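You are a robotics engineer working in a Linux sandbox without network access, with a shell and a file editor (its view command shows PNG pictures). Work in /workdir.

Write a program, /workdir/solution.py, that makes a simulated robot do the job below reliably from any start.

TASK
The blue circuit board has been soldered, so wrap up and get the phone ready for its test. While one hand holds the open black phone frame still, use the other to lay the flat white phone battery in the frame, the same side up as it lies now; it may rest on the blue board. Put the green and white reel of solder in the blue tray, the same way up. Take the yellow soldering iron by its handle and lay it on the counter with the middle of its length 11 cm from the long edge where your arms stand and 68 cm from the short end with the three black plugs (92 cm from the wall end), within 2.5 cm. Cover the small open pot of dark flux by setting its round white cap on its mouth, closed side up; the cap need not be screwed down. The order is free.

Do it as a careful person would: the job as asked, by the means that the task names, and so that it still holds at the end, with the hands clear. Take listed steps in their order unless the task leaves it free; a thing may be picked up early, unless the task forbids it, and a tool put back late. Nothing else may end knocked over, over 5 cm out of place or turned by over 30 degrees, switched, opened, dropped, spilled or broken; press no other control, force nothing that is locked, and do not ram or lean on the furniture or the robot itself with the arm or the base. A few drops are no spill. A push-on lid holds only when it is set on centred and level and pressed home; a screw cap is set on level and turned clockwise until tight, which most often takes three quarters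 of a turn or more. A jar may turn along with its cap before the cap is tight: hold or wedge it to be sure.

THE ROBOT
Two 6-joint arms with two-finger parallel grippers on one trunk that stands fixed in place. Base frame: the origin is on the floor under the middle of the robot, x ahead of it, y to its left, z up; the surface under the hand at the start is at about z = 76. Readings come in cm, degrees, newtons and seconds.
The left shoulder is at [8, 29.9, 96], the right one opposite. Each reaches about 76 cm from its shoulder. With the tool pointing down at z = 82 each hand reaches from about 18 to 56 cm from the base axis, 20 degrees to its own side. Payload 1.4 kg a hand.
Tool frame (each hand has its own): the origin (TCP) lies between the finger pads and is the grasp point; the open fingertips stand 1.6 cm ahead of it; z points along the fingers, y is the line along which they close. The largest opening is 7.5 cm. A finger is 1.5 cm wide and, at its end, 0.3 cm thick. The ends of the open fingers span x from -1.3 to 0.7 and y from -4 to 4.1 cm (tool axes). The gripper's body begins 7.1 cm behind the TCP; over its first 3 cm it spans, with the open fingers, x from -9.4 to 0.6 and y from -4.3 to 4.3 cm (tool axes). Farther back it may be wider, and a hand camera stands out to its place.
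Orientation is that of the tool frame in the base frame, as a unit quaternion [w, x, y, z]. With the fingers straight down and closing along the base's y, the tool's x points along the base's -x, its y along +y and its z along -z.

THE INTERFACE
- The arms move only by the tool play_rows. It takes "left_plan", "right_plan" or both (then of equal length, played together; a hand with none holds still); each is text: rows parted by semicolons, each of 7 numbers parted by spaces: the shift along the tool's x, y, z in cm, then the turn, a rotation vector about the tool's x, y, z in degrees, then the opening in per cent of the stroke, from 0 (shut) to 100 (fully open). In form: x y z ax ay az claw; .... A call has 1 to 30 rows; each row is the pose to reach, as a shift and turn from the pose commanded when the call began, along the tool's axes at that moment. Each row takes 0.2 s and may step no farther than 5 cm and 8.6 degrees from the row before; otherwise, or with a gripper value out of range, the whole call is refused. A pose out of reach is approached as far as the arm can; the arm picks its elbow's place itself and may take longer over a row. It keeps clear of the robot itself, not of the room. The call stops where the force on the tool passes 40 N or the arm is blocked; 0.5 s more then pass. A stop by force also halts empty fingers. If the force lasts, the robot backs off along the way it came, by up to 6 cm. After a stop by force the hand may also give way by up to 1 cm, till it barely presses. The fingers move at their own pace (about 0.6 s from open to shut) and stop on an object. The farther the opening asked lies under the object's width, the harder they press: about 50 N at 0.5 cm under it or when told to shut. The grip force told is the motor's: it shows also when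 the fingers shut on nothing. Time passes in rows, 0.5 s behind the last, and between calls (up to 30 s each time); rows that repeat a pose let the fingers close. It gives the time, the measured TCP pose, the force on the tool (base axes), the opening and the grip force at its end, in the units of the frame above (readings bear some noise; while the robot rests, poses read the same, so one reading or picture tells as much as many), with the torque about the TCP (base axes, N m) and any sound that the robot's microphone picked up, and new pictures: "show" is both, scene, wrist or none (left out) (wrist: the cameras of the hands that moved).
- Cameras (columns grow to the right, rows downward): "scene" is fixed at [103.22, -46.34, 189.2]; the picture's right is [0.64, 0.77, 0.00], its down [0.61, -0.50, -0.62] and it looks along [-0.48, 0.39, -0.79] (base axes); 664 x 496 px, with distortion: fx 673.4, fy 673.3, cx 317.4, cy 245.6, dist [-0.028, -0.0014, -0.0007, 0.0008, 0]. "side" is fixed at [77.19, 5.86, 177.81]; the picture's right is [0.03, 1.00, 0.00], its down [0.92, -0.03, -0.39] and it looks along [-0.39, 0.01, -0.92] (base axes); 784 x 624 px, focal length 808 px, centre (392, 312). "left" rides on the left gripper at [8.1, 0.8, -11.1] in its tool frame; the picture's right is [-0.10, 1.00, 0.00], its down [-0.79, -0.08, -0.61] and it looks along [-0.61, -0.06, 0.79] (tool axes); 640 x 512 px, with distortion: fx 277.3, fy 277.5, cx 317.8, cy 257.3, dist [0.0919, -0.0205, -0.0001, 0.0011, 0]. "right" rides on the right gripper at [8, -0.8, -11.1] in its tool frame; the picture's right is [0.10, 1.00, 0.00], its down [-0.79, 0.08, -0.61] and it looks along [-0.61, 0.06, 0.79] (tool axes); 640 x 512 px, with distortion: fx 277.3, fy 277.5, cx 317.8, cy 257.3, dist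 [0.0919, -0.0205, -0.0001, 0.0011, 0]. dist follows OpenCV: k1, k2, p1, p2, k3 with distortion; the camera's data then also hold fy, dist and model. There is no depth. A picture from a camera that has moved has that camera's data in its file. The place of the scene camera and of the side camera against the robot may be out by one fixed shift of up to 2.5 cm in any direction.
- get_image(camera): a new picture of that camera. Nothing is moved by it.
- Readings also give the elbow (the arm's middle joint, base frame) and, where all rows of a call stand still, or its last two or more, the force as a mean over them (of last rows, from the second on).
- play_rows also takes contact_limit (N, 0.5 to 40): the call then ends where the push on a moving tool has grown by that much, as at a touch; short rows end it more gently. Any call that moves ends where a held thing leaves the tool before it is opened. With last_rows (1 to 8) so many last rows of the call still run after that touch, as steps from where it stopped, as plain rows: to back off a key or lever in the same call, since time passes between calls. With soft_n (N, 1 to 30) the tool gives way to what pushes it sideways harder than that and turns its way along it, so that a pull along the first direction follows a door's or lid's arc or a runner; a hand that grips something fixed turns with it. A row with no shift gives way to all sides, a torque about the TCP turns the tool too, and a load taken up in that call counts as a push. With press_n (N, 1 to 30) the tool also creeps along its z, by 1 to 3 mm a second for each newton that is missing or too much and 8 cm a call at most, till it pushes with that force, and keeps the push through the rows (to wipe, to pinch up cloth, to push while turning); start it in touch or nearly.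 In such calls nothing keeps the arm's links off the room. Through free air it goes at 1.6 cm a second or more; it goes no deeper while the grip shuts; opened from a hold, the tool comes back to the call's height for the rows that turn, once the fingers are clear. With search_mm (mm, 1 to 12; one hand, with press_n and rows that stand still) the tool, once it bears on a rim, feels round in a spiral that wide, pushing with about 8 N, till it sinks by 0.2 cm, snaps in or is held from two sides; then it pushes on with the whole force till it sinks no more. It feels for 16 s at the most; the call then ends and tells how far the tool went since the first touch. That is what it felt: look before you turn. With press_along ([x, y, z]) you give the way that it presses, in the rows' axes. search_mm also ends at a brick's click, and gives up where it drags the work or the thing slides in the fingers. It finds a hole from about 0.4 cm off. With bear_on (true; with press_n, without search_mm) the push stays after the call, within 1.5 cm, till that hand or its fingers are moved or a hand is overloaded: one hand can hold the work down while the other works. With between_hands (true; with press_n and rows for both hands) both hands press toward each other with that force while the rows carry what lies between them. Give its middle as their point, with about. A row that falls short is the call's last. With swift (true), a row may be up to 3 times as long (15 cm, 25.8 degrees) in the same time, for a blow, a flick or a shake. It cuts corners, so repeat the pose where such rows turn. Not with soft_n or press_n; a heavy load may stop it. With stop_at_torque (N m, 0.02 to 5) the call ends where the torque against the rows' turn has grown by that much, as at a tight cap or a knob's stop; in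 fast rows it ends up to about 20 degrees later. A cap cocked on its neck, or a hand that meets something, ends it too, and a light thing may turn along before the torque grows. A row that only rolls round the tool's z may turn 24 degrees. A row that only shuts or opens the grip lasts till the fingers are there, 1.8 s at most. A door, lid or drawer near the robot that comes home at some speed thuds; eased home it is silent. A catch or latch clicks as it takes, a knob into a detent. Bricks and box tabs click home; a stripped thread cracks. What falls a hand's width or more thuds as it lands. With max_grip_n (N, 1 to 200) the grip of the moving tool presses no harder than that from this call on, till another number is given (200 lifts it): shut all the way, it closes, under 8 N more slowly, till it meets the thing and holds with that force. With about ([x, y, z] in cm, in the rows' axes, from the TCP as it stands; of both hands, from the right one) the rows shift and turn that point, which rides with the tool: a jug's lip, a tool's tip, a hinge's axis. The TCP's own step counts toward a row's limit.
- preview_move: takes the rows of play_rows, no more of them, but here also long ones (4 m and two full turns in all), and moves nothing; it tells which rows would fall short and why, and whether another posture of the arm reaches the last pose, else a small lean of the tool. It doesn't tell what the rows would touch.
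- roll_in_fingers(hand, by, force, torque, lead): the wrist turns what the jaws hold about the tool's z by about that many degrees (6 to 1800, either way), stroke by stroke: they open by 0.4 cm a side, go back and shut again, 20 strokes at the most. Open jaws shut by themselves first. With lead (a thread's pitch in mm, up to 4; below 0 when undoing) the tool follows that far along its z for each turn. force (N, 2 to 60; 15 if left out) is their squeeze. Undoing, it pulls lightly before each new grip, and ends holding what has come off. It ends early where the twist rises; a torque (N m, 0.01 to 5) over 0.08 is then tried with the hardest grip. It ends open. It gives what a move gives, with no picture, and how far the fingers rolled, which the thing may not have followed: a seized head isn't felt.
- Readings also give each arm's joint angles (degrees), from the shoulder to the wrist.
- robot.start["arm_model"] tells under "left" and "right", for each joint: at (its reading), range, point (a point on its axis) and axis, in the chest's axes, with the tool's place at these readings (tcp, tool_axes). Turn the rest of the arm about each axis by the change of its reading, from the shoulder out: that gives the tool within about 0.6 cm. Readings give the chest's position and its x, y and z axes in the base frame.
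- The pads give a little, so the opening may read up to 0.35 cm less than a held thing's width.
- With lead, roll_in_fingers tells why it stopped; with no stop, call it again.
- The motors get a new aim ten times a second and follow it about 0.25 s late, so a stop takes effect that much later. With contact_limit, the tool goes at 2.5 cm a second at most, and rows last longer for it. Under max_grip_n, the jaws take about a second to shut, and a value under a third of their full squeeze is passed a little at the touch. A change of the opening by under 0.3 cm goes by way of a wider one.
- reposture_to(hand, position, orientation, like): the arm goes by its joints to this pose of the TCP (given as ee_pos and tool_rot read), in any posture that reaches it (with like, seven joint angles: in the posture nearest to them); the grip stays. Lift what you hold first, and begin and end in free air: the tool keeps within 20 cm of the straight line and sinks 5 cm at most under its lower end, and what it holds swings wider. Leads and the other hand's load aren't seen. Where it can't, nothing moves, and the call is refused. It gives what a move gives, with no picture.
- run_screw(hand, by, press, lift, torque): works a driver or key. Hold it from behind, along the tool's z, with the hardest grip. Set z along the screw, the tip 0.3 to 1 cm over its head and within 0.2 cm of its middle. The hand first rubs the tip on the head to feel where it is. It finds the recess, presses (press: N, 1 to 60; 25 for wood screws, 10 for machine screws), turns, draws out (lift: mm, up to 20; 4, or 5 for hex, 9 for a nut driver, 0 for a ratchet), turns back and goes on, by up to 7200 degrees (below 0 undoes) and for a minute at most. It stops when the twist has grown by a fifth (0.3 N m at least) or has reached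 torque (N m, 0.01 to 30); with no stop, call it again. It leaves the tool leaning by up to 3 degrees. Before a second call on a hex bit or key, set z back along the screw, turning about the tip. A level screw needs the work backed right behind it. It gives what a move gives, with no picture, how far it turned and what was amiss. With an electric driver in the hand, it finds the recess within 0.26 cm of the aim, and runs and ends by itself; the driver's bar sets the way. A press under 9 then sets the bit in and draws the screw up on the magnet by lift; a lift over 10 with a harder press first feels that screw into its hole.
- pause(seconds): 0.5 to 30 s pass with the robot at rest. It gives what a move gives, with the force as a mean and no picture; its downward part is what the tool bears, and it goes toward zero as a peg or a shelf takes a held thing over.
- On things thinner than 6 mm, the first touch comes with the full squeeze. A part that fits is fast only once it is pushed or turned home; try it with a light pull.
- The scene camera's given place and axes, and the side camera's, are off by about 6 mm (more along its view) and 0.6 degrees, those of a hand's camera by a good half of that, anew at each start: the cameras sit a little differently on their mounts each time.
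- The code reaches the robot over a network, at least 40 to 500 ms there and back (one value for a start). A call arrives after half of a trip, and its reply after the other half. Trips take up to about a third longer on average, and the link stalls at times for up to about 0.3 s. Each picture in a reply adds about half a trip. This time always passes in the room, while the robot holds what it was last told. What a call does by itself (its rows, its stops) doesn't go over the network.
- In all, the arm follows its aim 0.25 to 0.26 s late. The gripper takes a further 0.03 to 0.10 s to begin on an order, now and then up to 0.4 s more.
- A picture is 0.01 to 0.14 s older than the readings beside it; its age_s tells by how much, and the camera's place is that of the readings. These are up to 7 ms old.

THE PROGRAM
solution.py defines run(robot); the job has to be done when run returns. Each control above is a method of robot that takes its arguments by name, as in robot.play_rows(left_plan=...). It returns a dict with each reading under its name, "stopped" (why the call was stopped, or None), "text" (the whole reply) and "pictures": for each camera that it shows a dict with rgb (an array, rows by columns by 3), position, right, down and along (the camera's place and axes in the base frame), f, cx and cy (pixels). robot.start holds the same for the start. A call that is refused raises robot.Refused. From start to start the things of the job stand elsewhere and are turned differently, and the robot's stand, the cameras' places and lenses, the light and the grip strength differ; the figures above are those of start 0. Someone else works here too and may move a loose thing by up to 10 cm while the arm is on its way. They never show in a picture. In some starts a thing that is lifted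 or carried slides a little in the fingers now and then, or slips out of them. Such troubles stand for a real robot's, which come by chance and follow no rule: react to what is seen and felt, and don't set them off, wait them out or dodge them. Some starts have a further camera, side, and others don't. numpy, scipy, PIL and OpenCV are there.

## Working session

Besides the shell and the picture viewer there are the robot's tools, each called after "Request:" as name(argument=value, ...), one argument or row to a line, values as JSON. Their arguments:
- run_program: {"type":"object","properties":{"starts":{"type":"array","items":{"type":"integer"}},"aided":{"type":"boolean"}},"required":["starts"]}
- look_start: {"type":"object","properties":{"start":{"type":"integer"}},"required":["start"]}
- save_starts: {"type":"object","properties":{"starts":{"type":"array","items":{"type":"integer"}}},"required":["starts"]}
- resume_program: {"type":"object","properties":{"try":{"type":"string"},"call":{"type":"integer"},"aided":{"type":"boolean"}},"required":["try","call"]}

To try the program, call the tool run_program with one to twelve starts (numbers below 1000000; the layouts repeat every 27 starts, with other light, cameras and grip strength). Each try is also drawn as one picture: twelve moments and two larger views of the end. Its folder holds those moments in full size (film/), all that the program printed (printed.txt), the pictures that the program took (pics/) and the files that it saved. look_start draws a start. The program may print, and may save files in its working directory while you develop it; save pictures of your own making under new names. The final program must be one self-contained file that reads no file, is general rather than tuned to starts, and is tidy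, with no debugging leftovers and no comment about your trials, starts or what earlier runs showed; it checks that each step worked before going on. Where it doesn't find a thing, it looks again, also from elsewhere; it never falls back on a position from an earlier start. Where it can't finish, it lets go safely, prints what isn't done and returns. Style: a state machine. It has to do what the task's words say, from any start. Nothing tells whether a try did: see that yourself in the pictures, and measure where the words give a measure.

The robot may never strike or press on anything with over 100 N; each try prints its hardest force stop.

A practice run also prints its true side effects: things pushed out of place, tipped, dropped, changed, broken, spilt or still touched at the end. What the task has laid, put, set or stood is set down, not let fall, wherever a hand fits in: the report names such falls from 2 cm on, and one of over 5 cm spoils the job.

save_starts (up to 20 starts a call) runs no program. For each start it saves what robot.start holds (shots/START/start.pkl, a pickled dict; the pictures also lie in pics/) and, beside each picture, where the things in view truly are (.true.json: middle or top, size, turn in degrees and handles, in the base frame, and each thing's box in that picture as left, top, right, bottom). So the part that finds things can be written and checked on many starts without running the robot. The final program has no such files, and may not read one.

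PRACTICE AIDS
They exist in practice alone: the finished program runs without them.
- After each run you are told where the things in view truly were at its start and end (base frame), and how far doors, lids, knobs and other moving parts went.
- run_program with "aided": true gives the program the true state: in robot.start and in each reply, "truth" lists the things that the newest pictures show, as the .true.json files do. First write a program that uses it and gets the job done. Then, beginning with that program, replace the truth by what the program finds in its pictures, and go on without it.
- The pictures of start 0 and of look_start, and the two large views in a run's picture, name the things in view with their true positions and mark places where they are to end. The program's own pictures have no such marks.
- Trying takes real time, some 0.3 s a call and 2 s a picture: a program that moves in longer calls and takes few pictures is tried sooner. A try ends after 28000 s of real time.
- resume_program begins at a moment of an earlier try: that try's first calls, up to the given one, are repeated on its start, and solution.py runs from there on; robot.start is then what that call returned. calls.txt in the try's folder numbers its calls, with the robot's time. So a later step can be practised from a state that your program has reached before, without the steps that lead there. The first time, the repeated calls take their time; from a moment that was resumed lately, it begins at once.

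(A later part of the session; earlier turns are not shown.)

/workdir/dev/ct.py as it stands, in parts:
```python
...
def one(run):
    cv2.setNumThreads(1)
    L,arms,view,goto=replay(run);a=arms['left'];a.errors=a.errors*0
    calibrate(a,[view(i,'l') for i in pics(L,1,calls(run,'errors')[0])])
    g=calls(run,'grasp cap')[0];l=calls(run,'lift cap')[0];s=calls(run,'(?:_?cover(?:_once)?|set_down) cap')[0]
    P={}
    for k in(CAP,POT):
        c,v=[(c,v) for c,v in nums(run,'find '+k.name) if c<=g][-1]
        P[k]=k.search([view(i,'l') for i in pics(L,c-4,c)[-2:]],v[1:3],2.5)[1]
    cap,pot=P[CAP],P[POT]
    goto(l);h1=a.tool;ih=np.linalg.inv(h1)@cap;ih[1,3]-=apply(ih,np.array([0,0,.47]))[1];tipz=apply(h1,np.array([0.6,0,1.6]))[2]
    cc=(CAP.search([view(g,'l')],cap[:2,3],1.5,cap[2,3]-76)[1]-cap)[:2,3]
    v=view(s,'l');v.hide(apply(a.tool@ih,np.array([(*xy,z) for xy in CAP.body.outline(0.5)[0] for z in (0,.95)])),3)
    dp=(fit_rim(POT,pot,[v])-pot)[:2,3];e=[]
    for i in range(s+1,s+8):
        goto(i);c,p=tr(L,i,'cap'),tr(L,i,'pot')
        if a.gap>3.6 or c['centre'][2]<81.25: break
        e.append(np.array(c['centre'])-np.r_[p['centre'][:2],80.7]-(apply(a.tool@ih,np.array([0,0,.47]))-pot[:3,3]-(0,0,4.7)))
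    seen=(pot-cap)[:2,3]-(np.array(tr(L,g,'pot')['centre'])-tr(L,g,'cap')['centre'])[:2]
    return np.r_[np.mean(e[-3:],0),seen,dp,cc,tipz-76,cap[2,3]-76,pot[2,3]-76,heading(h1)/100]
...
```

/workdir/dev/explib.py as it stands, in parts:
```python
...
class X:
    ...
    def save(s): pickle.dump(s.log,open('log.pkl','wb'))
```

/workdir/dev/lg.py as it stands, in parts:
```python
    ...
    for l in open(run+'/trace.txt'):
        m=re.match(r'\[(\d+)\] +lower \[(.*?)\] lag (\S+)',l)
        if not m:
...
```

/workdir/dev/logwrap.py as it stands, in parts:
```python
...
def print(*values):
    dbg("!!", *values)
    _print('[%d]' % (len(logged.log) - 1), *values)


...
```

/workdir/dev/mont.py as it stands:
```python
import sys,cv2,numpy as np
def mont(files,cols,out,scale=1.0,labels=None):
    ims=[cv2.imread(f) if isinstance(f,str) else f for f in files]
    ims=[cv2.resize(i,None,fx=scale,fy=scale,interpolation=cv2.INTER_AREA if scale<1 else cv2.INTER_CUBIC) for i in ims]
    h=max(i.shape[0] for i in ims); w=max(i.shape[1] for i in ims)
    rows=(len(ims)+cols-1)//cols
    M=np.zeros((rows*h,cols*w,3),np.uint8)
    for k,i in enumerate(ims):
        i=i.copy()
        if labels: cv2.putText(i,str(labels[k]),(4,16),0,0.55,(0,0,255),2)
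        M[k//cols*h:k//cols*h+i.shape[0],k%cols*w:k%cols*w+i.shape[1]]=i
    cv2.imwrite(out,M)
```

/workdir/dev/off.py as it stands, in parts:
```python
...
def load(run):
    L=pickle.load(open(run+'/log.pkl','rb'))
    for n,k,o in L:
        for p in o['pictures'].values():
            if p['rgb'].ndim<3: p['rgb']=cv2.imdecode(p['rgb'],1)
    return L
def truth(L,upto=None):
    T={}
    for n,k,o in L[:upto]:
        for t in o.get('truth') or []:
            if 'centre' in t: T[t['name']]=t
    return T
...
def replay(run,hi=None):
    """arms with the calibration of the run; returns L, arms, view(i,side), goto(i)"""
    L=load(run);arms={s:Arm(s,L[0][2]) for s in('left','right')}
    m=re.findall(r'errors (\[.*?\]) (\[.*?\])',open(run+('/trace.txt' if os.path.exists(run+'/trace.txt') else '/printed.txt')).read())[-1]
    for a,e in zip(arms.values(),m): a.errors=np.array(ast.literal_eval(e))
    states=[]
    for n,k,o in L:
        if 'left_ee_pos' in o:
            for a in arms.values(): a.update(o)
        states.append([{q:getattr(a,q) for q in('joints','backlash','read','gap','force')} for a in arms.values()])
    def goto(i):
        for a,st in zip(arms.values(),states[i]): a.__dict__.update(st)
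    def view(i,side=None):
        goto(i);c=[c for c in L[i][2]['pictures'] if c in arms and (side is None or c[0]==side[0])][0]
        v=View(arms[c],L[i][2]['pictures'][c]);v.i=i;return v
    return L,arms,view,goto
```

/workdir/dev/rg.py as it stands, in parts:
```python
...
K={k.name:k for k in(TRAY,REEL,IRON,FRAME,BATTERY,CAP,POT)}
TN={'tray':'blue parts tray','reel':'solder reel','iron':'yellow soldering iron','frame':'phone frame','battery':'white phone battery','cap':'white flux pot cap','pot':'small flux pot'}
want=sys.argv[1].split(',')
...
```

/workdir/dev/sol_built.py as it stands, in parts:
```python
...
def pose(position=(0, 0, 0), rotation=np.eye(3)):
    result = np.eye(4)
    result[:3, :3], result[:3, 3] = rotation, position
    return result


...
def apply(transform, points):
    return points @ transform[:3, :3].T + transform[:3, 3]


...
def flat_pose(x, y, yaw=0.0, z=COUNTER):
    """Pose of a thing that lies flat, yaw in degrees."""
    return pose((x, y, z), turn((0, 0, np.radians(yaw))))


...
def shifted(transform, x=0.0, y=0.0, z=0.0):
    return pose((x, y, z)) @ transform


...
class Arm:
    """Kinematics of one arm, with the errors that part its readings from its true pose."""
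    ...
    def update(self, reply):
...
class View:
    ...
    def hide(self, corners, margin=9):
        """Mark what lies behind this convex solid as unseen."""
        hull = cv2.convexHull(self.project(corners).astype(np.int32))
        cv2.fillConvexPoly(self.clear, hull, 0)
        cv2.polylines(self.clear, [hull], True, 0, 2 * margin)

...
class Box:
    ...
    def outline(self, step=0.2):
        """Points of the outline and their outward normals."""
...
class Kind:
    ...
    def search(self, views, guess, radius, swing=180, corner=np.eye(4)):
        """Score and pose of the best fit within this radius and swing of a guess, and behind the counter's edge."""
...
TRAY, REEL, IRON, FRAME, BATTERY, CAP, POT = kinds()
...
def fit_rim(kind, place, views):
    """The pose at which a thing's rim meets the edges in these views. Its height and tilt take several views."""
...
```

```bash
cd /workdir && cat > dev/aim.py <<'E'
import sys; sys.path.insert(0,'dev')
from off import *
vec=lambda s:np.array([float(v) for v in s.split()])
R=[]
for run in sorted(sum([glob.glob('runs/%s_start*'%k) for k in sys.argv[1:]],[])):
    tr=open(run+'/trace.txt').read()
    m=re.search(r'\[(\d+)\] cover cap(.*?)\[(\d+)\]    height (\S+)',tr,re.S)
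    if not m: continue
    head=tr[:m.start()]; c=int(m[1]); g=int(re.findall(r'\[(\d+)\] lift cap',head)[-1]); ap=head.rindex('approach cap')
    cap=vec(re.findall(r'find cap \S+ \[(.*?)\]',head[:ap])[-1]); goal=vec(re.findall(r'goal \[(.*?)\]',head)[-1])
    cc=vec(re.findall(r'confirm cap \S+ \[(.*?)\]',head)[-1]); cp=vec(re.findall(r'confirm pot \S+ \[(.*?)\]',head)[-1])
    L=pickle.load(open(run+'/log.pkl','rb')); arm=Arm('left',L[0][2])
    arm.errors=np.array(ast.literal_eval(re.findall(r'errors (\[.*?\]) (\[.*?\])',tr)[-1][0])); tools=[]
    for n,k,o in L: arm.update(o); tools.append(arm.tool)
    T=lambda i,n:np.array([t['centre'] for t in L[i][2]['truth'] if t['name']==n][0])
    try: t0,tg,tc,tp=truth(L,g-3)['white flux pot cap']['centre'],T(g,'white flux pot cap'),T(c,'white flux pot cap'),T(c,'small flux pot')
    except Exception as e: continue
    inh=np.linalg.inv(tools[g])@pose(cap+(0,0,.475)); pred=(tools[c]@inh)[:3,3]
    a=cap+(0,0,.475)-t0; b=goal-(0,0,4.2-2.35)-tp; cerr=pred-tc; err=b-cerr
    gl=[np.array(vec(x)) for x in re.findall(r'lower \[(.*?)\]',head[head.rindex('grasp cap'):])]
    row=[err[0],err[2],(b-a)[0],(b-a)[2],(a-cerr)[0],(a-cerr)[2],(tg-t0)[0],cc[0],cp[0],tp[0],cap[2]-76,goal[2]-80.2,gl[-1][0],gl[-1][2],(tools[g][:3,3]-tools[g-2][:3,3])[0]]
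    R.append(row)
    if abs(err[0])>0.22: print(run[5:].ljust(14),np.array(row))
R=np.array(R); names='errx errz visx visz carryx carryz gripshift confcap confpot potx capz potz lastx lastz closex'.split()
print(len(R)); 
for j,n in enumerate(names): print(n.ljust(9),'mean %.2f sd %.2f  corr errx %.2f errz %.2f'%(R[:,j].mean(),R[:,j].std(),np.corrcoef(R[:,0],R[:,j])[0,1],np.corrcoef(R[:,1],R[:,j])[0,1]))
np.save('dev/aim.npy',R)
E
python3 dev/aim.py 019 023 025 028 040
```

```text
019_start35    [-0.29  0.15 -0.11  0.29 -0.18 -0.14  0.    0.08  0.01 61.    0.09  0.3   0.16 -0.17  0.07]
023_start116   [-0.23  0.19  0.07  0.3  -0.3  -0.1   0.    0.09  0.01 61.    0.13  0.35  0.02  0.04  0.07]
025_start200   [-0.33 -0.1  -0.27  0.2  -0.06 -0.29  0.    0.03  0.36 61.6   0.12  0.24 -0.04 -0.17  0.29]
025_start201   [-0.27  0.07 -0.07  0.34 -0.2  -0.27  0.    0.15  0.02 62.2  -0.11  0.15  0.22  0.16 -0.12]
025_start206   [-0.25  0.4  -0.08  0.49 -0.17 -0.08  0.    0.32 -0.05 59.7  -0.1   0.31  0.03  0.23  0.21]
025_start209   [-0.24  0.23 -0.07  0.25 -0.17 -0.02  0.    0.02  0.07 61.1   0.12  0.29 -0.05 -0.21  0.4 ]
025_start210   [-0.3   0.25 -0.02  0.37 -0.28 -0.11  0.    0.24  0.02 58.6   0.09  0.38  0.09  0.04  0.03]
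040_start200   [-0.25 -0.09 -0.23  0.11 -0.02 -0.2   0.   -0.01  0.38 61.6   0.16  0.19  0.19 -0.17 -0.02]
040_start37    [ 0.28 -0.26  0.16 -0.19  0.12 -0.06  0.1   0.02  0.12 63.6   0.28  0.01 -0.06 -0.11  0.32]
44
errx      mean -0.08 sd 0.14  corr errx 1.00 errz -0.45
errz      mean 0.06 sd 0.14  corr errx -0.45 errz 1.00
visx      mean -0.01 sd 0.11  corr errx 0.65 errz 0.02
visz      mean 0.19 sd 0.12  corr errx -0.61 errz 0.85
carryx    mean -0.07 sd 0.11  corr errx 0.64 errz -0.60
carryz    mean -0.13 sd 0.08  corr errx 0.13 errz 0.55
gripshift mean 0.02 sd 0.07  corr errx 0.43 errz -0.26
confcap   mean 0.08 sd 0.09  corr errx -0.09 errz 0.56
confpot   mean 0.04 sd 0.11  corr errx -0.26 errz -0.47
potx      mean 58.60 sd 3.55  corr errx -0.29 errz -0.17
capz      mean 0.11 sd 0.11  corr errx 0.28 errz -0.54
potz      mean 0.23 sd 0.09  corr errx -0.47 errz 0.49
lastx     mean -0.00 sd 0.13  corr errx -0.27 errz 0.02
lastz     mean -0.10 sd 0.12  corr errx -0.18 errz 0.44
closex    mean 0.21 sd 0.20  corr errx 0.25 errz -0.14
```

```bash
cd /workdir && python3 - <<'E'
import numpy as np
np.set_printoptions(precision=2,suppress=True,linewidth=200)
R=np.load('dev/aim.npy'); N='errx errz visx visz carryx carryz gripshift confcap confpot potx capz potz lastx lastz closex'.split(); c={n:R[:,i] for i,n in enumerate(N)}
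def fit(y,xs):
    A=np.c_[np.ones(len(R)),*[c[x] for x in xs]]; w=np.linalg.lstsq(A,c[y],rcond=None)[0]
    H=A@np.linalg.pinv(A); loo=(c[y]-A@w)/(1-np.diag(H))
    print(y,xs,w,'loo sd %.3f max %.2f'%(loo.std(),np.abs(loo).max()))
for y in('errx','errz'):
    for xs in([],['potz'],['capz','potz'],['capz','potz','confpot'],['capz','potz','confpot','confcap'],['capz','potz','confpot','confcap','closex'],['capz','potz','confpot','confcap','closex','lastx','lastz'],['confpot','confcap']): fit(y,xs)
E
for r in runs/040_*; do echo -n "${r:5} "; grep -A14 'cover cap' $r/trace.txt | sed -n '/cover cap/,/height/p' | grep lower | tail -4 | sed 's/.*lower//; s/ang.*//' | tr '\n' '|'; echo " nudges $(grep -c 'nudge cap' $r/trace.txt)"; done; sed -n 1,60p dev/x_cap.py | head -50
```

```text
errx [] [-0.08] loo sd 0.145 max 0.37
errx ['potz'] [ 0.09 -0.72] loo sd 0.133 max 0.31
errx ['capz', 'potz'] [ 0.07  0.59 -0.93] loo sd 0.116 max 0.28
errx ['capz', 'potz', 'confpot'] [ 0.1   0.75 -1.05 -0.6 ] loo sd 0.097 max 0.22
errx ['capz', 'potz', 'confpot', 'confcap'] [ 0.09  0.8  -1.07 -0.58  0.12] loo sd 0.098 max 0.23
errx ['capz', 'potz', 'confpot', 'confcap', 'closex'] [ 0.05  0.79 -1.06 -0.55  0.22  0.13] loo sd 0.097 max 0.21
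errx ['capz', 'potz', 'confpot', 'confcap', 'closex', 'lastx', 'lastz'] [ 0.1   0.98 -1.14 -0.59  0.1   0.06 -0.11  0.27] loo sd 0.097 max 0.23
errx ['confpot', 'confcap'] [-0.03 -0.45 -0.36] loo sd 0.144 max 0.39
errz [] [0.06] loo sd 0.148 max 0.35
errz ['potz'] [-0.11  0.77] loo sd 0.132 max 0.32
errz ['capz', 'potz'] [-0.08 -0.97  1.1 ] loo sd 0.080 max 0.26
errz ['capz', 'potz', 'confpot'] [-0.06 -0.88  1.03 -0.35] loo sd 0.071 max 0.24
errz ['capz', 'potz', 'confpot', 'confcap'] [-0.09 -0.78  0.99 -0.29  0.26] loo sd 0.069 max 0.22
errz ['capz', 'potz', 'confpot', 'confcap', 'closex'] [-0.09 -0.78  0.99 -0.29  0.28  0.02] loo sd 0.071 max 0.23
errz ['capz', 'potz', 'confpot', 'confcap', 'closex', 'lastx', 'lastz'] [-0.1  -0.82  0.99 -0.31  0.28  0.09  0.13 -0.03] loo sd 0.074 max 0.22
errz ['confpot', 'confcap'] [ 0.02 -0.41  0.73] loo sd 0.120 max 0.27
040_start1017  [ 0.22 -0.17  1.24] lag 0.00 | [-0.05 -0.15  0.71] lag 0.00 | [-0.07 -0.08  0.56] lag 0.15 | [-0.1  -0.04  0.15] lag 0.00 | nudges 1
040_start120  [ 0.   -0.14  1.05] lag 0.00 | [ 0.08 -0.07  0.75] lag 0.00 | [ 0.08 -0.09  0.48] lag 0.00 | [-0.05 -0.03  0.08] lag 0.00 | nudges 1
040_start200  [-0.1  -0.05  1.05] lag 0.00 | [-0.1  -0.04  0.71] lag 0.00 | [ 0.01 -0.03  0.53] lag 0.12 | [-0.06 -0.08  0.2 ] lag 0.00 | nudges 1
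040_start32  [ 0.14 -0.14  1.01] lag 0.00 | [ 0.1  -0.17  0.63] lag 0.00 | [ 0.09 -0.13  0.33] lag 0.00 | [-0.05 -0.14  0.09] lag 0.00 | nudges 1
040_start37  [-0.06 -0.06  0.36] lag 0.00 | [ 0.1  -0.04  0.33] lag 0.26 | [ 0.25 -0.1   0.31] lag 0.55 | [ 0.34 -0.12  0.28] lag 0.81 | nudges 1
040_start38  [-0.13 -0.26  2.17] lag 0.00 | [-0.11 -0.23  1.01] lag 0.00 | [-0.11 -0.15  0.68] lag 0.00 | [-0.   -0.11  0.23] lag 0.00 | nudges 1


_init = Job.__init__


def _cap_only(self, robot):
    _init(self, robot)
    self.chores = self.chores[:1] + self.chores[2:]


Job.__init__ = _cap_only
Job.review = lambda self: None
```

```bash
cd /workdir && cat > dev/aim2.py <<'E'
import sys; sys.path.insert(0,'dev')
from off import *
vec=lambda s:np.array([float(v) for v in s.split()])
cv2.setNumThreads(1)
D=[]
for run in sorted(sum([glob.glob('runs/%s_start*'%k) for k in sys.argv[1:]],[])):
    tr=open(run+'/trace.txt').read()
    m=re.search(r'\[(\d+)\] cover cap(.*?)\[(\d+)\]    height (\S+)',tr,re.S)
    if not m: continue
    head=tr[:m.start()]; c=int(m[1]); g=int(re.findall(r'\[(\d+)\] lift cap',head)[-1]); ap=head.rindex('approach cap')
    ic,cap=re.findall(r'\[(\d+)\]    find cap \S+ \[(.*?)\]',head[:ap])[-1]; ip,pot=re.findall(r'\[(\d+)\]    find pot \S+ \[(.*?)\]',head[:ap])[-1]
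    L,arms,view,goto=replay(run); arm=arms['left']
    pics=[i for i,(n,k,o) in enumerate(L) if 'left' in o['pictures']]
    two=lambda i:[view(j,'left') for j in sorted({[p for p in pics if p<=i][-1], [p for p in pics if p<=i and L[p+1][1].get('show')!='wrist' and p<i][-1]})]
    vc,vp,vcar=two(int(ic)),two(int(ip)),view(c,'left')
    goto(g); tg=arm.tool; goto(c); tcar=arm.tool
    T=lambda i,n:np.array([t['centre'] for t in L[i][2]['truth'] if t['name']==n][0])
    tc,tp=T(c,'white flux pot cap'),T(c,'small flux pot')
    cap,pot=flat_pose(*vec(cap)[:2],0,vec(cap)[2]),flat_pose(*vec(pot)[:2],0,vec(pot)[2])
    inh=np.linalg.inv(tg)@cap
    vcar.hide(apply(tcar@inh,np.array([(*xy,z) for xy in CAP.body.outline(0.5)[0] for z in (0,0.95)])),3)
    close={}
    eye=lambda vs:np.mean([v.camera[:3,3] for v in vs],0)
    for z in (0,0.1,0.2):
        ray=pot[:3,3]+(0,0,4.7)-eye(vp); p=shifted(pot,*ray*(76+z-pot[2,3])/ray[2]); close[z]=fit_rim(POT,p,[vcar])[:3,3]
    D.append(dict(run=run,cap=cap[:3,3],pot=pot[:3,3],ec=eye(vc),ep=eye(vp),tg=tg,tcar=tcar,tc=tc,tp=tp,close=close,ecar=vcar.camera[:3,3]))
pickle.dump(D,open('dev/aim2.pkl','wb'))
E
python3 dev/aim2.py 019 023 025 028 040 && cat > dev/aim3.py <<'E'
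import sys; sys.path.insert(0,'dev')
from off import *
D=pickle.load(open('dev/aim2.pkl','rb'))
def ground(p,eye,h,z,k=1):
    if z is None: return p
    ray=p+(0,0,h)-eye; return p+k*ray*(76+z-p[2])/ray[2]
def errs(zc,zp,w=0):
    E=[]
    for d in D:
        cap,pot=ground(d['cap'],d['ec'],.95,zc),ground(d['pot'],d['ep'],4.7,zp)
        if w: pot=pot+w*(d['close'][zp]-pot)*(1,1,0)
        inh=np.linalg.inv(d['tg'])@pose(cap+(0,0,.475)); inh[1,3]=0
        e=pot+(0,0,2.35)-d['tp']-((d['tcar']@inh)[:3,3]-d['tc'])
        y=d['tcar'][:3,1]; x=np.cross(y,(0,0,1)); E.append((e@x,e@y,e[2]))
    return np.array(E)
for a in [(None,None),(0,0),(0,0.1),(0.1,0.1),(0.1,0.2),(None,0.2),(0,0,.3),(0,0,.5),(0,0.1,.3),(0,0.1,.5),(0.1,0.2,.5),(0,0,1)]:
    E=errs(*a); print(str(a).ljust(16),'mean',E.mean(0),'sd',E.std(0).round(3).tolist(),'min',E.min(0),'max',E.max(0))
E
python3 dev/aim3.py
```

```text
(None, None)     mean [-0.07 -0.03  0.06] sd [0.141, 0.082, 0.144] min [-0.33 -0.21 -0.28] max [0.28 0.13 0.4 ]
(0, 0)           mean [ 0.07 -0.05 -0.06] sd [0.094, 0.064, 0.075] min [-0.13 -0.18 -0.31] max [0.27 0.08 0.07]
(0, 0.1)         mean [-0.02 -0.04  0.04] sd [0.101, 0.069, 0.075] min [-0.25 -0.2  -0.21] max [0.22 0.07 0.17]
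(0.1, 0.1)       mean [ 0.03 -0.04 -0.06] sd [0.097, 0.069, 0.075] min [-0.19 -0.2  -0.31] max [0.25 0.07 0.07]
(0.1, 0.2)       mean [-0.06 -0.03  0.04] sd [0.106, 0.079, 0.075] min [-0.3  -0.22 -0.21] max [0.2  0.1  0.17]
(None, 0.2)      mean [-0.05 -0.03  0.03] sd [0.122, 0.079, 0.128] min [-0.29 -0.22 -0.26] max [0.24 0.1  0.29]
(0, 0, 0.3)      mean [ 0.08 -0.04 -0.06] sd [0.096, 0.051, 0.075] min [-0.13 -0.15 -0.31] max [0.29 0.06 0.07]
(0, 0, 0.5)      mean [ 0.09 -0.04 -0.06] sd [0.099, 0.045, 0.075] min [-0.12 -0.13 -0.31] max [0.31 0.05 0.07]
(0, 0.1, 0.3)    mean [-0.01 -0.03  0.04] sd [0.1, 0.055, 0.075] min [-0.23 -0.16 -0.21] max [0.22 0.06 0.17]
(0, 0.1, 0.5)    mean [-0.   -0.03  0.04] sd [0.102, 0.048, 0.075] min [-0.23 -0.13 -0.21] max [0.23 0.07 0.17]
(0.1, 0.2, 0.5)  mean [-0.05 -0.02  0.04] sd [0.102, 0.054, 0.075] min [-0.27 -0.14 -0.21] max [0.19 0.09 0.17]
(0, 0, 1)        mean [ 0.12 -0.04 -0.06] sd [0.111, 0.047, 0.075] min [-0.11 -0.16 -0.31] max [0.37 0.09 0.07]
```

```bash
cd /workdir && ls dev dev/bak dev/parts && wc -l dev/parts/* && cat dev/parts/70_job.py
```

```text
dev:
a1.py
a2.py
a3.py
a4.py
a5.py
a6.py
aim.npy
aim.py
aim2.pkl
aim2.py
aim3.py
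bak
bl.py
build.sh
c1.py
c2.py
c3.py
co.pkl
co.py
co2.py
co3.py
cp.py
cq.py
cr.npy
cr.py
cs.py
ct.py
cu.py
e1.py
e2.npy
e2.py
e3.py
ed.py
el.py
ev.py
ex.py
explib.py
fh.py
fh2.py
fh3.py
final.sh
fp.py
fr.py
h1.py
h2.py
h3.py
j1.py
k1.py
k2.py
k3.py
k4.py
kin.py
lay.py
lg.py
logwrap.py
m.png
m1.png
m1.py
m1006.png
mend.png
mont.py
o1.txt
o2.txt
off.py
p1.py
parts
pics.py
rd.py
reach.py
rg.py
s1.py
s2.py
s3.py
s4.py
sc.py
sfm.py
sil.pkl
sl.py
sm.py
sol_built.py
t1.py
t2.py
t21.py
t3.py
t31.py
t38.py
t4.py
t5.py
t6.py
t7.py
t8.py
truecam.py
vis0.py
x_cap.py
x_hold.py
x_tmp.py

dev/bak:
b12
b13
b14
b15
b16
b17
b18
b19
v1

dev/parts:
10_head.py
20_arm.py
30_view.py
40_calib.py
50_find.py
60_rig.py
70_job.py
   16 dev/parts/10_head.py
  160 dev/parts/20_arm.py
  119 dev/parts/30_view.py
  171 dev/parts/40_calib.py
  248 dev/parts/50_find.py
  177 dev/parts/60_rig.py
  554 dev/parts/70_job.py
 1445 total


# ---------------------------------------------------------------- the four chores

def confirm(kind, place, view, slack):
    """Make sure from close by that a thing still lies where it was seen. Gives its pose in this view."""
    here, around = (kind.search([view], place, radius, 20) for radius in (0.4 * slack, slack + 1.5))
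    dbg("   here", here[0], around[0])  # DBG
    score, seen = here if here[0] > 0.6 * around[0] else around
    turned = abs(wrap(yaw_of(seen) - yaw_of(place), kind.period)) if kind.period else 0
    dbg("   confirm", kind.name, score, (seen - place)[:2, 3], turned)  # DBG
    if score < 0.25 * kind.least or apart(seen, place) > slack or turned > 12:
        raise Trouble(f"the {kind.name} is no longer where it was")
    return seen


class Ground:
    """What lies on the counter around a point."""

    def __init__(self, views, point, radius):
        self.grid = Grid.around(point, radius, 0.15)
        self.found = traits(*mosaic(views, self.grid, 0.3), self.grid)

    def share(self, trait, points):
        """How much of this trait there is at those of the points that were seen."""
        cells = self.grid.cell(points)
        return self.found[trait][cells].sum() / (self.found["seen"][cells].sum() + 1)


def patch(xs, ys):
    return np.array([(x, y, 0) for x in xs for y in ys])


class Chore:
    """One thing to be carried to its goal by one hand."""

    kind = target = None  # the thing, and what it is to end in or on
    side, force, lean, rolls = "left", 15, 28, (0,)
    litter = "no white"  # the trait of what the fingertips should not come down on
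    hover = 0.0  # of the fingertips over the thing's base; at 0 they feel for it
    lift, slack = 3.0, 0.8  # how high it is carried, and how far a close look may place it from a look from above

    def __init__(self, job):
        self.places, self.job = job.places, job
        self.arm = getattr(job.rig, self.side)
        self.kinds = [kind for kind in (self.target, self.kind) if kind]
        self.tries, self.done = 0, False

    @property
    def known(self):
        return all(kind in self.places for kind in self.kinds)

    def grips(self):
        """Ways to take the thing: offset along it, turn of the hand against it, its width there, and a cost."""
        yaw = yaw_of(self.places[self.kind])
        return [(0, turned - yaw, 2 * self.kind.body.half[0], (turned / 90) ** 2) for turned in range(-60, 61, 15)]

    def goals(self):
        """Poses in which the thing may end, each with a cost."""
        raise NotImplementedError

    def fulfilled(self):
        raise NotImplementedError

    def crowding(self, hand, gap):
        """The cost of coming near other things with the hand in this pose."""
        if POT not in self.places or self.target is POT:
            return 0
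        pot = np.array([(*xy, z) for xy in POT.body.outline(1.0)[0] for z in (2, 3.5, POT.height)])
        return 30 * ramp(clearance(hand, gap, apply(self.places[POT], pot)), 1.2, 0) ** 2

    def check_target(self, view):
        """Make sure, with the thing held over its target, that the target is still there."""

    def see(self, views, kind):
        """Pose of the thing or its target in these views, or None. Where it is expected, a faint trace will do."""
        return self.job.find(kind, views, self.places[kind], ((13, 1), (1, 0.45)))

    def round_goals(self, base):
        place, target = self.places[self.kind], self.places[self.target]
        return [(flat_pose(*target[:2, 3], yaw_of(place) + turned, target[2, 3] + base), 0)
                for turned in range(-60, 61, 20)]


class LayIron(Chore):
    kind, force, lean, rolls, litter, hover, slack = IRON, 35, 30, (0, 8, 16), "dark", 0.4, 3.5
    wish = "lay the soldering iron at its place on the counter"

    @property
    def spot(self):
        return self.job.corner @ pose((11, 68, 0))

    def grips(self):
        return [(offset, turned, 2.0, abs(offset + 1) / 3) for offset in (0, -1, -2.5, -4) for turned in (0, 180)]

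    def goals(self):
        """Across the counter, tip to the front, the iron has most room and its cord hardly moves."""
        ground = Ground(sum(self.job.overview.values(), []), self.spot[:2, 3], 16)
        outline = patch(np.linspace(-13.5, 13.5, 40), (-1.5, 0, 1.5))
        goals = []
        for yaw in range(130, 250, 10):
            for aside in (-1, 0, 1):
                goal = self.spot @ flat_pose(0, 0, yaw, 0) @ pose((0, aside, 0))
                points = apply(goal, outline)
                points = points[apply(np.linalg.inv(self.job.corner), points)[:, 0] > 1]
                taken = ground.share("dark", points) + ground.share("blue", points)
                cost = 25 * taken + ((yaw - 190) / 25) ** 2 + 0.6 * abs(aside)
                goals += [(goal @ pose_about(np.array([0, 0, 1.1]), (np.radians(spin), 0, 0)), cost + abs(spin) / 40)
                          for spin in range(-24, 25, 8)]
        return goals

    def fulfilled(self):
        return apart(self.places[IRON], self.spot) < 1.8


class StowReel(Chore):
    kind, target, side, force, litter, hover, lift, slack = REEL, TRAY, "right", 20, "blue", 1.2, 3.6, 1.0
    wish = "put the reel of solder in the tray"

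    def see(self, views, kind):
        """The reel's y is laid through the print on its label."""
        place = super().see(views, kind)
        if place is None or kind is TRAY:
            return place
        ring = np.outer(np.arange(0.9, 1.95, 0.1), np.exp(1j * np.radians(np.arange(0, 360, 4)))).ravel()
        points = apply(place, np.c_[ring.real, ring.imag, np.full(len(ring), REEL.height)])
        shade = sum(view.sample(view.rgb, view.project(points)).mean((1, 2)) for view in views)
        return place @ flat_pose(0, 0, np.degrees(np.angle(shade @ ring ** 2)) / 2, 0)

    def grips(self):
        """The stiff end of the wire sticks out at a fixed angle to the print; a finger on it would tip the reel."""
        return [(offset, turned, width, cost + 4 * ramp(abs(wrap(turned - 33, 180)), 45, 25))
                for offset, turned, width, cost in super().grips()]

    def goals(self):
        return self.round_goals(0.4)

    def check_target(self, view):
        floor = apply(self.places[TRAY], patch(np.linspace(-4, 4, 17), np.linspace(-5, 5, 21)))
        dbg("   tray", Ground([view], floor.mean(0), 8).share("blue", floor))  # DBG
        if Ground([view], floor.mean(0), 8).share("blue", floor) < 0.8:
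            raise Trouble("the tray is no longer where it was")

    def fulfilled(self):
        reel = np.linalg.inv(self.places[TRAY]) @ self.places[REEL]
        return (np.abs(reel[:3, 3]) < (2.0, 5.0, 1.0)).all() and tilt_of(reel) < 8


class FitBattery(Chore):
    kind, target, force, lean = BATTERY, FRAME, 20, 26
    wish = "lay the battery in the phone frame while the other hand holds it"
    press, frame_was_held = None, False

    @property
    def frame(self):
        """The frame's pose, with x pointing away from the hand that holds it."""
        frame = self.places[FRAME]
        return frame if frame[1, 0] > 0 else frame @ flat_pose(0, 0, 180, 0)

    def grips(self):
        across = [(offset, turned, 4.5, offset ** 2 / 2) for offset in (0, -0.7, 0.7, -1.4, 1.4) for turned in (0, 180)]
        return across + [(0, turned, 6.3, 1.5) for turned in (90, 270)]

    def goals(self):
        if IRON in self.places:
            iron = apply(np.linalg.inv(self.frame) @ self.places[IRON], patch(np.linspace(-13, 13, 27), [0]))
            if FRAME.body.distance(iron[:, 0], iron[:, 1]).min() < 0:
                raise Trouble("the iron lies over the frame")
        # The other hand presses on the frame's end, swung outward to leave room.
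        spot = apply(self.frame, np.array([-7.1, 1.0, FRAME.height]))
        self.press = hand_pose(spot, np.clip(yaw_of(self.frame) - 90, -20, 10), 28, 33)
        return [(self.frame @ flat_pose(along, 0, yaw, 0.5), along - 1.6) for yaw in (0, 180) for along in (1.6, 2.3)]

    def crowding(self, hand, gap):
        near = apart(hand, self.frame) < 4
        other_hand = 20 * ramp(clearance(hand, gap, hand_points(self.press, 0)), 2.5, 0) ** 2 if near else 0
        return super().crowding(hand, gap) + other_hand

    def fulfilled(self):
        battery = np.linalg.inv(self.frame) @ self.places[BATTERY]
        corners = apply(battery, patch(*np.outer(BATTERY.body.half, (-1, 1))))
        return self.frame_was_held and (np.abs(corners[:, :2]) < (7.2, 3.7)).all() and battery[2, 3] < 1.0


class CoverPot(Chore):
    kind, target, lift, slack = CAP, POT, 7.5, 0.6
    wish = "cover the flux pot with its cap"
    SEAT = 4.2  # height of the cap's lower edge when it sits on the pot

    @property
    def on_pot(self):
        return self.places[CAP][2, 3] > COUNTER + 3

    def see(self, views, kind):
        if self.on_pot and self.job.find(POT, views, self.places[POT], ((2, 1),)) is None:
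            seat = shifted(self.places[POT], z=self.SEAT)
            guesses = [shifted(seat, *0.25 * way[:2], tilt) @ pose(rotation=turn(tilt * np.cross((0, 0, 1), way)))
                       for way in (flat_pose(0, 0, yaw)[:3, 0] for yaw in range(0, 360, 45)) for tilt in (0, 0.23)]
            cap = max((fit_rim(CAP, guess, views) for guess in guesses), key=lambda fit: rim_support(CAP, fit, views))
            dbg("   find lid", rim_support(CAP, cap, views), cap[:3, 3], tilt_of(cap), cap[:2, 2])  # DBG
            if rim_support(CAP, cap, views) > 0.55:
                return cap if kind is CAP else flat_pose(*(cap[:2, 3] - 0.75 * cap[:2, 2]), 0, self.places[POT][2, 3])
        return super().see(views, kind)

    def goals(self):
        return self.round_goals(self.SEAT)

    def check_target(self, view):
        confirm(POT, self.places[POT], view, 0.8)

    def fulfilled(self):
        return self.on_pot and tilt_of(self.places[CAP]) < 6


class Plan:
    """How a chore's thing is taken and where it is put: the easiest way that keeps clear of other things."""

    def __init__(self, chore, views):
        place = chore.places[chore.kind]
        self.chore, self.cost, self.place = chore, np.inf, place if tilt_of(place) > 5 else levelled(place)
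        goals = sorted(chore.goals(), key=lambda goal: goal[1])
        for cost, pick, width, gap in sorted(self.picks(views), key=lambda option: option[0]):
            cost += self.effort(pick, gap) if cost < self.cost else 0
            for goal, extra in goals:
                put = goal @ np.linalg.inv(self.place) @ pick
                total = cost + extra + ((heading(put) - heading(pick)) / 200) ** 2 + (4 * put[2, 1]) ** 2
                if total < self.cost and (total := total + self.effort(put, min(width + 1.2, STROKE))) < self.cost:
                    self.cost, self.pick, self.goal, self.width, self.gap = total, pick, goal, width, gap
        if self.cost == np.inf:
            raise Trouble(f"no grip on the {chore.kind.name} is in reach")
        put = self.goal @ np.linalg.inv(self.place) @ self.pick  # DBG
        dbg("   plan", self.cost, "heading", heading(self.pick), heading(put), "lean", np.degrees(np.arcsin(-self.pick[2, 0])), "roll", np.degrees(np.arcsin([self.pick[2, 1], put[2, 1]])), "width", self.width, "offset", (np.linalg.inv(self.place) @ self.pick @ np.r_[GRIP_POINT, 1])[0], "goal", self.goal[:3, 3], yaw_of(self.goal))  # DBG

    def picks(self, views):
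        """Cost, pose of the hand, width of the thing and opening of the fingers for each way to take it."""
        chore, ground = self.chore, Ground(views, self.place[:2, 3], 10)
        slant = self.place @ np.linalg.inv(levelled(self.place))
        for offset, turned, width, cost in chore.grips():
            gap, seat = min(width + 1.8, STROKE), levelled(self.place) @ flat_pose(offset, 0, turned, 0)
            for side in (-1, 1):
                swept = patch(np.linspace(-1.0, 0.8, 10), side * np.linspace(width / 2 + 0.3, gap / 2 + 0.6, 7))
                cost += 12 * ground.share(chore.litter, apply(seat, swept))
            for lean in (20, 24, 28, 32, 35, 38):
                for roll in chore.rolls:
                    pick = slant @ hand_pose(seat[:3, 3] + (0, 0, chore.hover), yaw_of(seat), lean, roll, gap)
                    yield cost + ((lean - chore.lean) / 10) ** 2 + (roll / 10) ** 2, pick, width, gap

    def effort(self, hand, gap):
        if abs(heading(hand)) > 118:
            return np.inf
        return strain(self.chore.arm, shifted(hand, z=4)) + self.chore.crowding(hand, gap)


# ---------------------------------------------------------------- the state machine

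# Tool position, yaw and lean of the left and of the right hand for the pictures that take in the whole counter.
SURVEY = (
    (((40, 32, 97), 0, 0), ((39, -16, 96), 0, 0)),
    (((49, 36, 95), 0, 7), ((49, -16, 94), 20, 10)),
    (((54, 36, 91), 10, 20), ((47, -6, 91), 65, 20)),
    (((49, 22, 92), 55, 10), ((50, -24, 91), 0, 15)),
    (((47, 32, 91), -65, 15), ((55, -34, 93), 0, 20)),
    (((48, 14, 94), -20, 9), ((47, -30, 94), -45, 5)),
    (((55, 10, 91), -25, 25), ((45, -55, 93), -25, 12)),
    (((41, 13, 96), 0, 1), ((38, -48, 96), -15, 0)),
)
SURVEY_SHIFTS = ((0, 0, 0), (-3, 2, 1), (0, -2, -1))
ASIDES = ((3, -9), (6, -6), (9, -3))  # of the camera for two pictures from above; each survey brings another pair
MOST_TRIES = 6
MOST_TRIES = 3  # DBG


class Job:
    """Each state is a method that returns the next state."""

    def __init__(self, robot):
        self.rig = Rig(robot)
        self.places, self.overview, self.corner = {}, {}, None
        self.chores = [chore(self) for chore in (LayIron, StowReel, FitBattery, CoverPot)]
        self.chore = self.plan = self.views = self.in_hand = self.seat = self.low_side = None
        self.surveys, self.reviews, self.calibrated, self.pressing = 0, 0, False, False
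        self.troubles = self.setbacks = 0  # in all, and in a row

    def run(self):
        state = self.survey
        while state and self.setbacks < 8:
            dbg(state.__name__, self.chore.kind.name if self.chore else "")  # DBG
            try:
                state, self.setbacks = state(), 0
            except (Trouble, ValueError, cv2.error) as trouble:  # the last two come of pictures too poor to work with
                print(f"{state.__name__}: {trouble}")
                self.troubles, self.setbacks = self.troubles + 1, self.setbacks + 1
                state = self.recover if self.setbacks < 5 and state != self.finish else self.finish
        for chore in self.chores:
            if not chore.done:
                print("Not done:", chore.wish)

    def find(self, kind, views, guess, rounds):
        """Pose of a thing in these views, or None. Each round has a radius and asks a share of the usual score."""
        for radius, share in rounds:
            guesses = [at_height(guess, COUNTER + base) for base in kind.bases]
            fits = [kind.search(views, each, radius, corner=self.corner) for each in guesses]
            score, place = max(fits, key=lambda fit: fit[0])
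            dbg("   find", kind.name, score, place[:3, 3], yaw_of(place))  # DBG
            if score >= share * kind.least:
                return place
        return None

    def survey(self):
        """Look over the whole counter: calibrate the arms on it, then find its corner and the things."""
        rig, shift = self.rig, SURVEY_SHIFTS[self.surveys % len(SURVEY_SHIFTS)]
        self.surveys += 1
        if self.surveys > 8:
            return self.finish
        views = []
        for arm in rig.arms:
            rig.park(arm)
        for spots in SURVEY:
            rig.move({arm: shifted(tool_pose(*spot), *shift) for arm, spot in zip(rig.arms, spots)}, 0.8)
            views.append(rig.look(*rig.arms))
        self.overview = {arm: list(own) for arm, own in zip(rig.arms, zip(*views))}
        if not self.calibrated:
            if not all(calibrate(arm, own) for arm, own in self.overview.items()):
                return self.survey
            join(rig.right, self.overview[rig.right], self.overview[rig.left])
            self.calibrated = True
            dbg("   errors", *[repr(arm.errors.tolist()) for arm in rig.arms])  # DBG
        if self.corner is None:
            self.corner = counter_corner(self.overview[rig.left], self.overview[rig.right])
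            if self.corner is None:
                return self.survey
            dbg("   corner", apply(self.corner, np.array([11, 68, 0])))  # DBG
        for chore in self.chores:
            for kind in () if chore.done else chore.kinds:
                rounds = [(28, 1), (42, 1)] + [(28, 0.6)] * (self.surveys > 1 and kind not in self.places)
                middle = flat_pose(53, 25 if chore.side == "left" else -26)  # of what that hand has seen
                place = self.find(kind, self.overview[chore.arm], middle, rounds)
                if place is not None:
                    self.places[kind] = place
        if not all(chore.known for chore in self.chores) and self.surveys < len(SURVEY_SHIFTS):
            return self.survey
        return self.choose

    def choose(self):
        for self.chore in self.chores:
            if self.chore.known and not self.chore.done and self.chore.tries <= MOST_TRIES:
                for arm in self.rig.arms:
                    if arm is not self.chore.arm:
                        self.rig.park(arm)
                return self.locate
        return self.review

    def look_down(self, arm, place):
        self.rig.rise(arm, TRAVEL)
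        arm.opening = 100.0
        views = []
        for aside in ASIDES[self.surveys % len(ASIDES)]:
            self.rig.go(arm, viewpoint(arm, place[:3, 3], aside), 0.8)
            views += self.rig.look(arm)
        return views

    def locate(self):
        """Look at the thing and its target from above. This also tells whether the chore is done."""
        chore, seen_from = self.chore, None
        for kind in chore.kinds:
            for _ in range(2):
                if seen_from is None or apart(seen_from, self.places[kind]) > 4:
                    seen_from = self.places[kind]
                    self.views = self.look_down(chore.arm, seen_from)
                place = chore.see(self.views, kind)
                if place is None:
                    chore.tries += 1
                    return self.survey
                self.places[kind] = place
                if apart(seen_from, place) <= 4:
                    break
        chore.done = chore.fulfilled()
        chore.tries += not chore.done
        if chore.done or chore.tries > MOST_TRIES:
            return self.choose
        return self.face_cap if chore.kind is CAP and chore.on_pot else self.approach

    def approach(self):
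        rig, chore, arm = self.rig, self.chore, self.chore.arm
        self.plan = plan = Plan(chore, self.views)
        arm.opening = 100 * plan.gap / STROKE
        rig.go(arm, at_height(plan.pick, max(TRAVEL, plan.pick[2, 3] + 6)))
        rig.go(arm, shifted(plan.pick, z=3.8), 0.5)
        confirm(chore.kind, plan.place, *rig.look(arm), chore.slack * (3 + chore.tries) / 4)
        return self.grasp

    def grasp(self):
        rig, chore, arm, plan = self.rig, self.chore, self.chore.arm, self.plan
        height = rig.lower(arm, plan.pick, -0.2 if chore.hover else 0.8)
        dbg("   height", height)  # DBG
        if height > 0.7:
            raise Trouble(f"the fingers met something beside the {chore.kind.name}")
        rig.grip(arm, 0, chore.force)
        self.views = rig.look(arm)
        dbg("   gap", arm.gap)  # DBG
        if not plan.width - 0.55 < arm.gap < plan.width + 0.35:
            raise Trouble(f"the fingers did not close on the {chore.kind.name}")
        self.in_hand = np.linalg.inv(arm.tool) @ plan.place
        self.in_hand[1, 3] -= apply(self.in_hand, np.array([0, 0, chore.kind.height / 2]))[1]  # the fingers centre it
        plan.pick = arm.tool
        return self.lift

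    @property
    def put(self):
        return self.plan.goal @ np.linalg.inv(self.in_hand)

    def check_load(self):
        if self.chore.arm.gap < self.plan.width - 0.8:
            raise Trouble(f"the {self.chore.kind.name} slipped out of the fingers")

    def lift(self):
        chore, plan = self.chore, self.plan
        lift = chore.lift
        way = np.linspace(plan.place[:2, 3], plan.goal[:2, 3], 20)
        if POT in self.places and np.linalg.norm(way - self.places[POT][:2, 3], axis=1).min() < 6.5:
            lift = max(lift, POT.height + 1.6)
        self.rig.rise(chore.arm, plan.pick[2, 3] + max(COUNTER + lift - plan.place[2, 3], 2))
        self.check_load()
        return self.hold if chore.target is FRAME else self.carry

    def hold(self):
        """With the battery waiting beside the frame, the other hand presses the frame's near corner down."""
        rig, frame, press, arm = self.rig, self.chore.frame, self.chore.press, self.rig.right
        rig.go(rig.left, at_height(shifted(self.put, *10 * frame[:3, 0]), rig.left.tool[2, 3]), 0.6)
        self.check_load()
        rig.go(arm, at_height(press, TRAVEL + 2))
        press = shifted(press, *(confirm(FRAME, frame, *rig.look(arm), 2.0) - frame)[:2, 3])
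        arm.opening = 0.0
        rig.go(arm, shifted(press, z=3.5), 0.3)
        rig.lower(arm, press, 0.8)
        dbg("   height", arm.tool[2, 3] - press[2, 3], arm.force)  # DBG
        self.pressing = True
        rig.bear(arm, PRESS)
        dbg("   height", arm.tool[2, 3] - press[2, 3], arm.force)  # DBG
        if not -0.45 < arm.tool[2, 3] - press[2, 3] < 1.0:
            raise Trouble("the fingers missed the frame")
        self.chore.frame_was_held = True
        return self.carry

    def carry(self):
        rig, chore, arm = self.rig, self.chore, self.chore.arm
        rig.go(arm, at_height(self.put, arm.tool[2, 3]), 0.6)
        view, = rig.look(arm)
        self.check_load()
        body = np.array([(*xy, z) for xy in chore.kind.body.outline(0.5)[0] for z in (0, chore.kind.height)])
        view.hide(apply(arm.tool @ self.in_hand, body), 3)
        chore.check_target(view)
        return self.cover if chore.target is POT else self.set_down

    def let_go(self, arm):
        self.rig.grip(arm, arm.gap + (0.8 if self.pressing else 1.2))
        self.in_hand = None
        self.rig.rise(arm, max(TRAVEL, arm.tool[2, 3] + 4))

    def release_frame(self):
        if self.pressing:
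            self.pressing = False
            self.rig.bear(self.rig.right, -PRESS)
            self.rig.bear(self.rig.right, -2.7, give=(0, 1, 0, 0, 0, 0))  # the shoulder alone lifts the hand off
        if self.chore and self.chore.target is FRAME:
            self.rig.park(self.rig.right)

    def set_down(self):
        rig, chore, arm = self.rig, self.chore, self.chore.arm
        height = rig.lower(arm, self.put, 1.0)
        dbg("   height", height)  # DBG
        self.check_load()
        if not -1.0 < height < 1.5:
            raise Trouble(f"the {chore.kind.name} did not come to rest where it should")
        self.places[chore.kind] = self.plan.goal
        self.let_go(arm)
        self.release_frame()
        return self.locate

    def cover(self):
        """The cap fits closely, so it is laid on the rim a little to one side, from where a finger slides it home."""
        rig, arm, self.seat, self.low_side = self.rig, self.chore.arm, self.put, 1
        on_rim = shifted(self.seat @ pose((0, 0.18, 0)), z=POT.height - CoverPot.SEAT)
        height = rig.lower(arm, on_rim, -0.25)  # not pressed on: the hand would spring as it lets go
        dbg("   height", height, (np.linalg.inv(self.seat) @ arm.tool)[:3, 3])  # DBG
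        self.check_load()
        if height > 0.8:
            raise Trouble("the cap did not come down to the pot")
        rig.grip(arm, self.plan.width + 0.5)
        self.places[CAP], self.in_hand = self.plan.goal, None
        return self.nudge

    def face_cap(self):
        """Bring a finger over the low side of a cap that lies askew on the pot."""
        arm, low = self.chore.arm, self.places[CAP][:3, 2] * (1, 1, 0)
        low /= np.linalg.norm(low)
        middle = self.places[POT][:3, 3] + (0, 0, CoverPot.SEAT)
        hands = [hand_pose(middle, yaw, lean) for yaw in range(-80, 81, 10) for lean in (20, 28, 35)]
        self.seat = min(hands, key=lambda hand: strain(arm, hand) - 8 * abs(hand[:3, 1] @ low))
        self.low_side = np.sign(self.seat[:3, 1] @ low)
        dbg("   heading", heading(self.seat), self.seat[:3, 1] @ low)  # DBG
        self.rig.go(arm, shifted(self.seat, z=4), 0.6)
        return self.nudge

    def nudge(self):
        """With the hand off centre, close the fingers so far that one pushes the cap a little past the pot's middle."""
        rig, arm, width = self.rig, self.chore.arm, 2 * CAP.body.half[0]
        rig.grip(arm, width + 2.4)
        rig.lower(arm, self.seat @ pose((0, -0.5 * self.low_side, 0)), -0.1)
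        aside = -self.low_side * (np.linalg.inv(self.seat) @ arm.tool)[1, 3]
        dbg("   nudge", (np.linalg.inv(self.seat) @ arm.tool)[:3, 3])  # DBG
        rig.grip(arm, width + 2 * max(aside - 0.17, 0))
        self.let_go(arm)
        return self.locate

    def recover(self):
        """Put back what is still in the hand, or failing that set it down where it is, and draw both hands back."""
        rig, chore = self.rig, self.chore
        self.release_frame()
        if self.in_hand is not None:
            arm, pick = chore.arm, self.plan.pick
            rig.grip(arm, 0, chore.force)
            if arm.gap > self.plan.width - 0.8:
                if self.setbacks < 3:
                    rig.rise(arm, max(self.put[2, 3], pick[2, 3]) + 2.5)
                    rig.go(arm, at_height(pick, arm.tool[2, 3]), 0.6)
                rig.lower(arm, pick if self.setbacks < 3 else at_height(arm.tool, pick[2, 3]), 1.0)
            self.places[chore.kind] = at_height(arm.tool @ self.in_hand, COUNTER)
            self.let_go(arm)
        for arm in rig.arms:
            if arm.opening < 100:
                self.let_go(arm)
            rig.rise(arm, TRAVEL)
        if self.troubles > 25:
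            return self.finish
        return self.survey if self.corner is None else self.choose

    def review(self):
        """Look at everything once more, as a later chore may have disturbed an earlier one."""
        self.reviews += 1
        if self.reviews > 1:
            return self.finish
        for chore in self.chores[:-1]:
            chore.done = False
        return self.choose

    def finish(self):
        for arm in self.rig.arms:
            self.rig.park(arm)
        return None


def run(robot):
    Job(robot).run()
```

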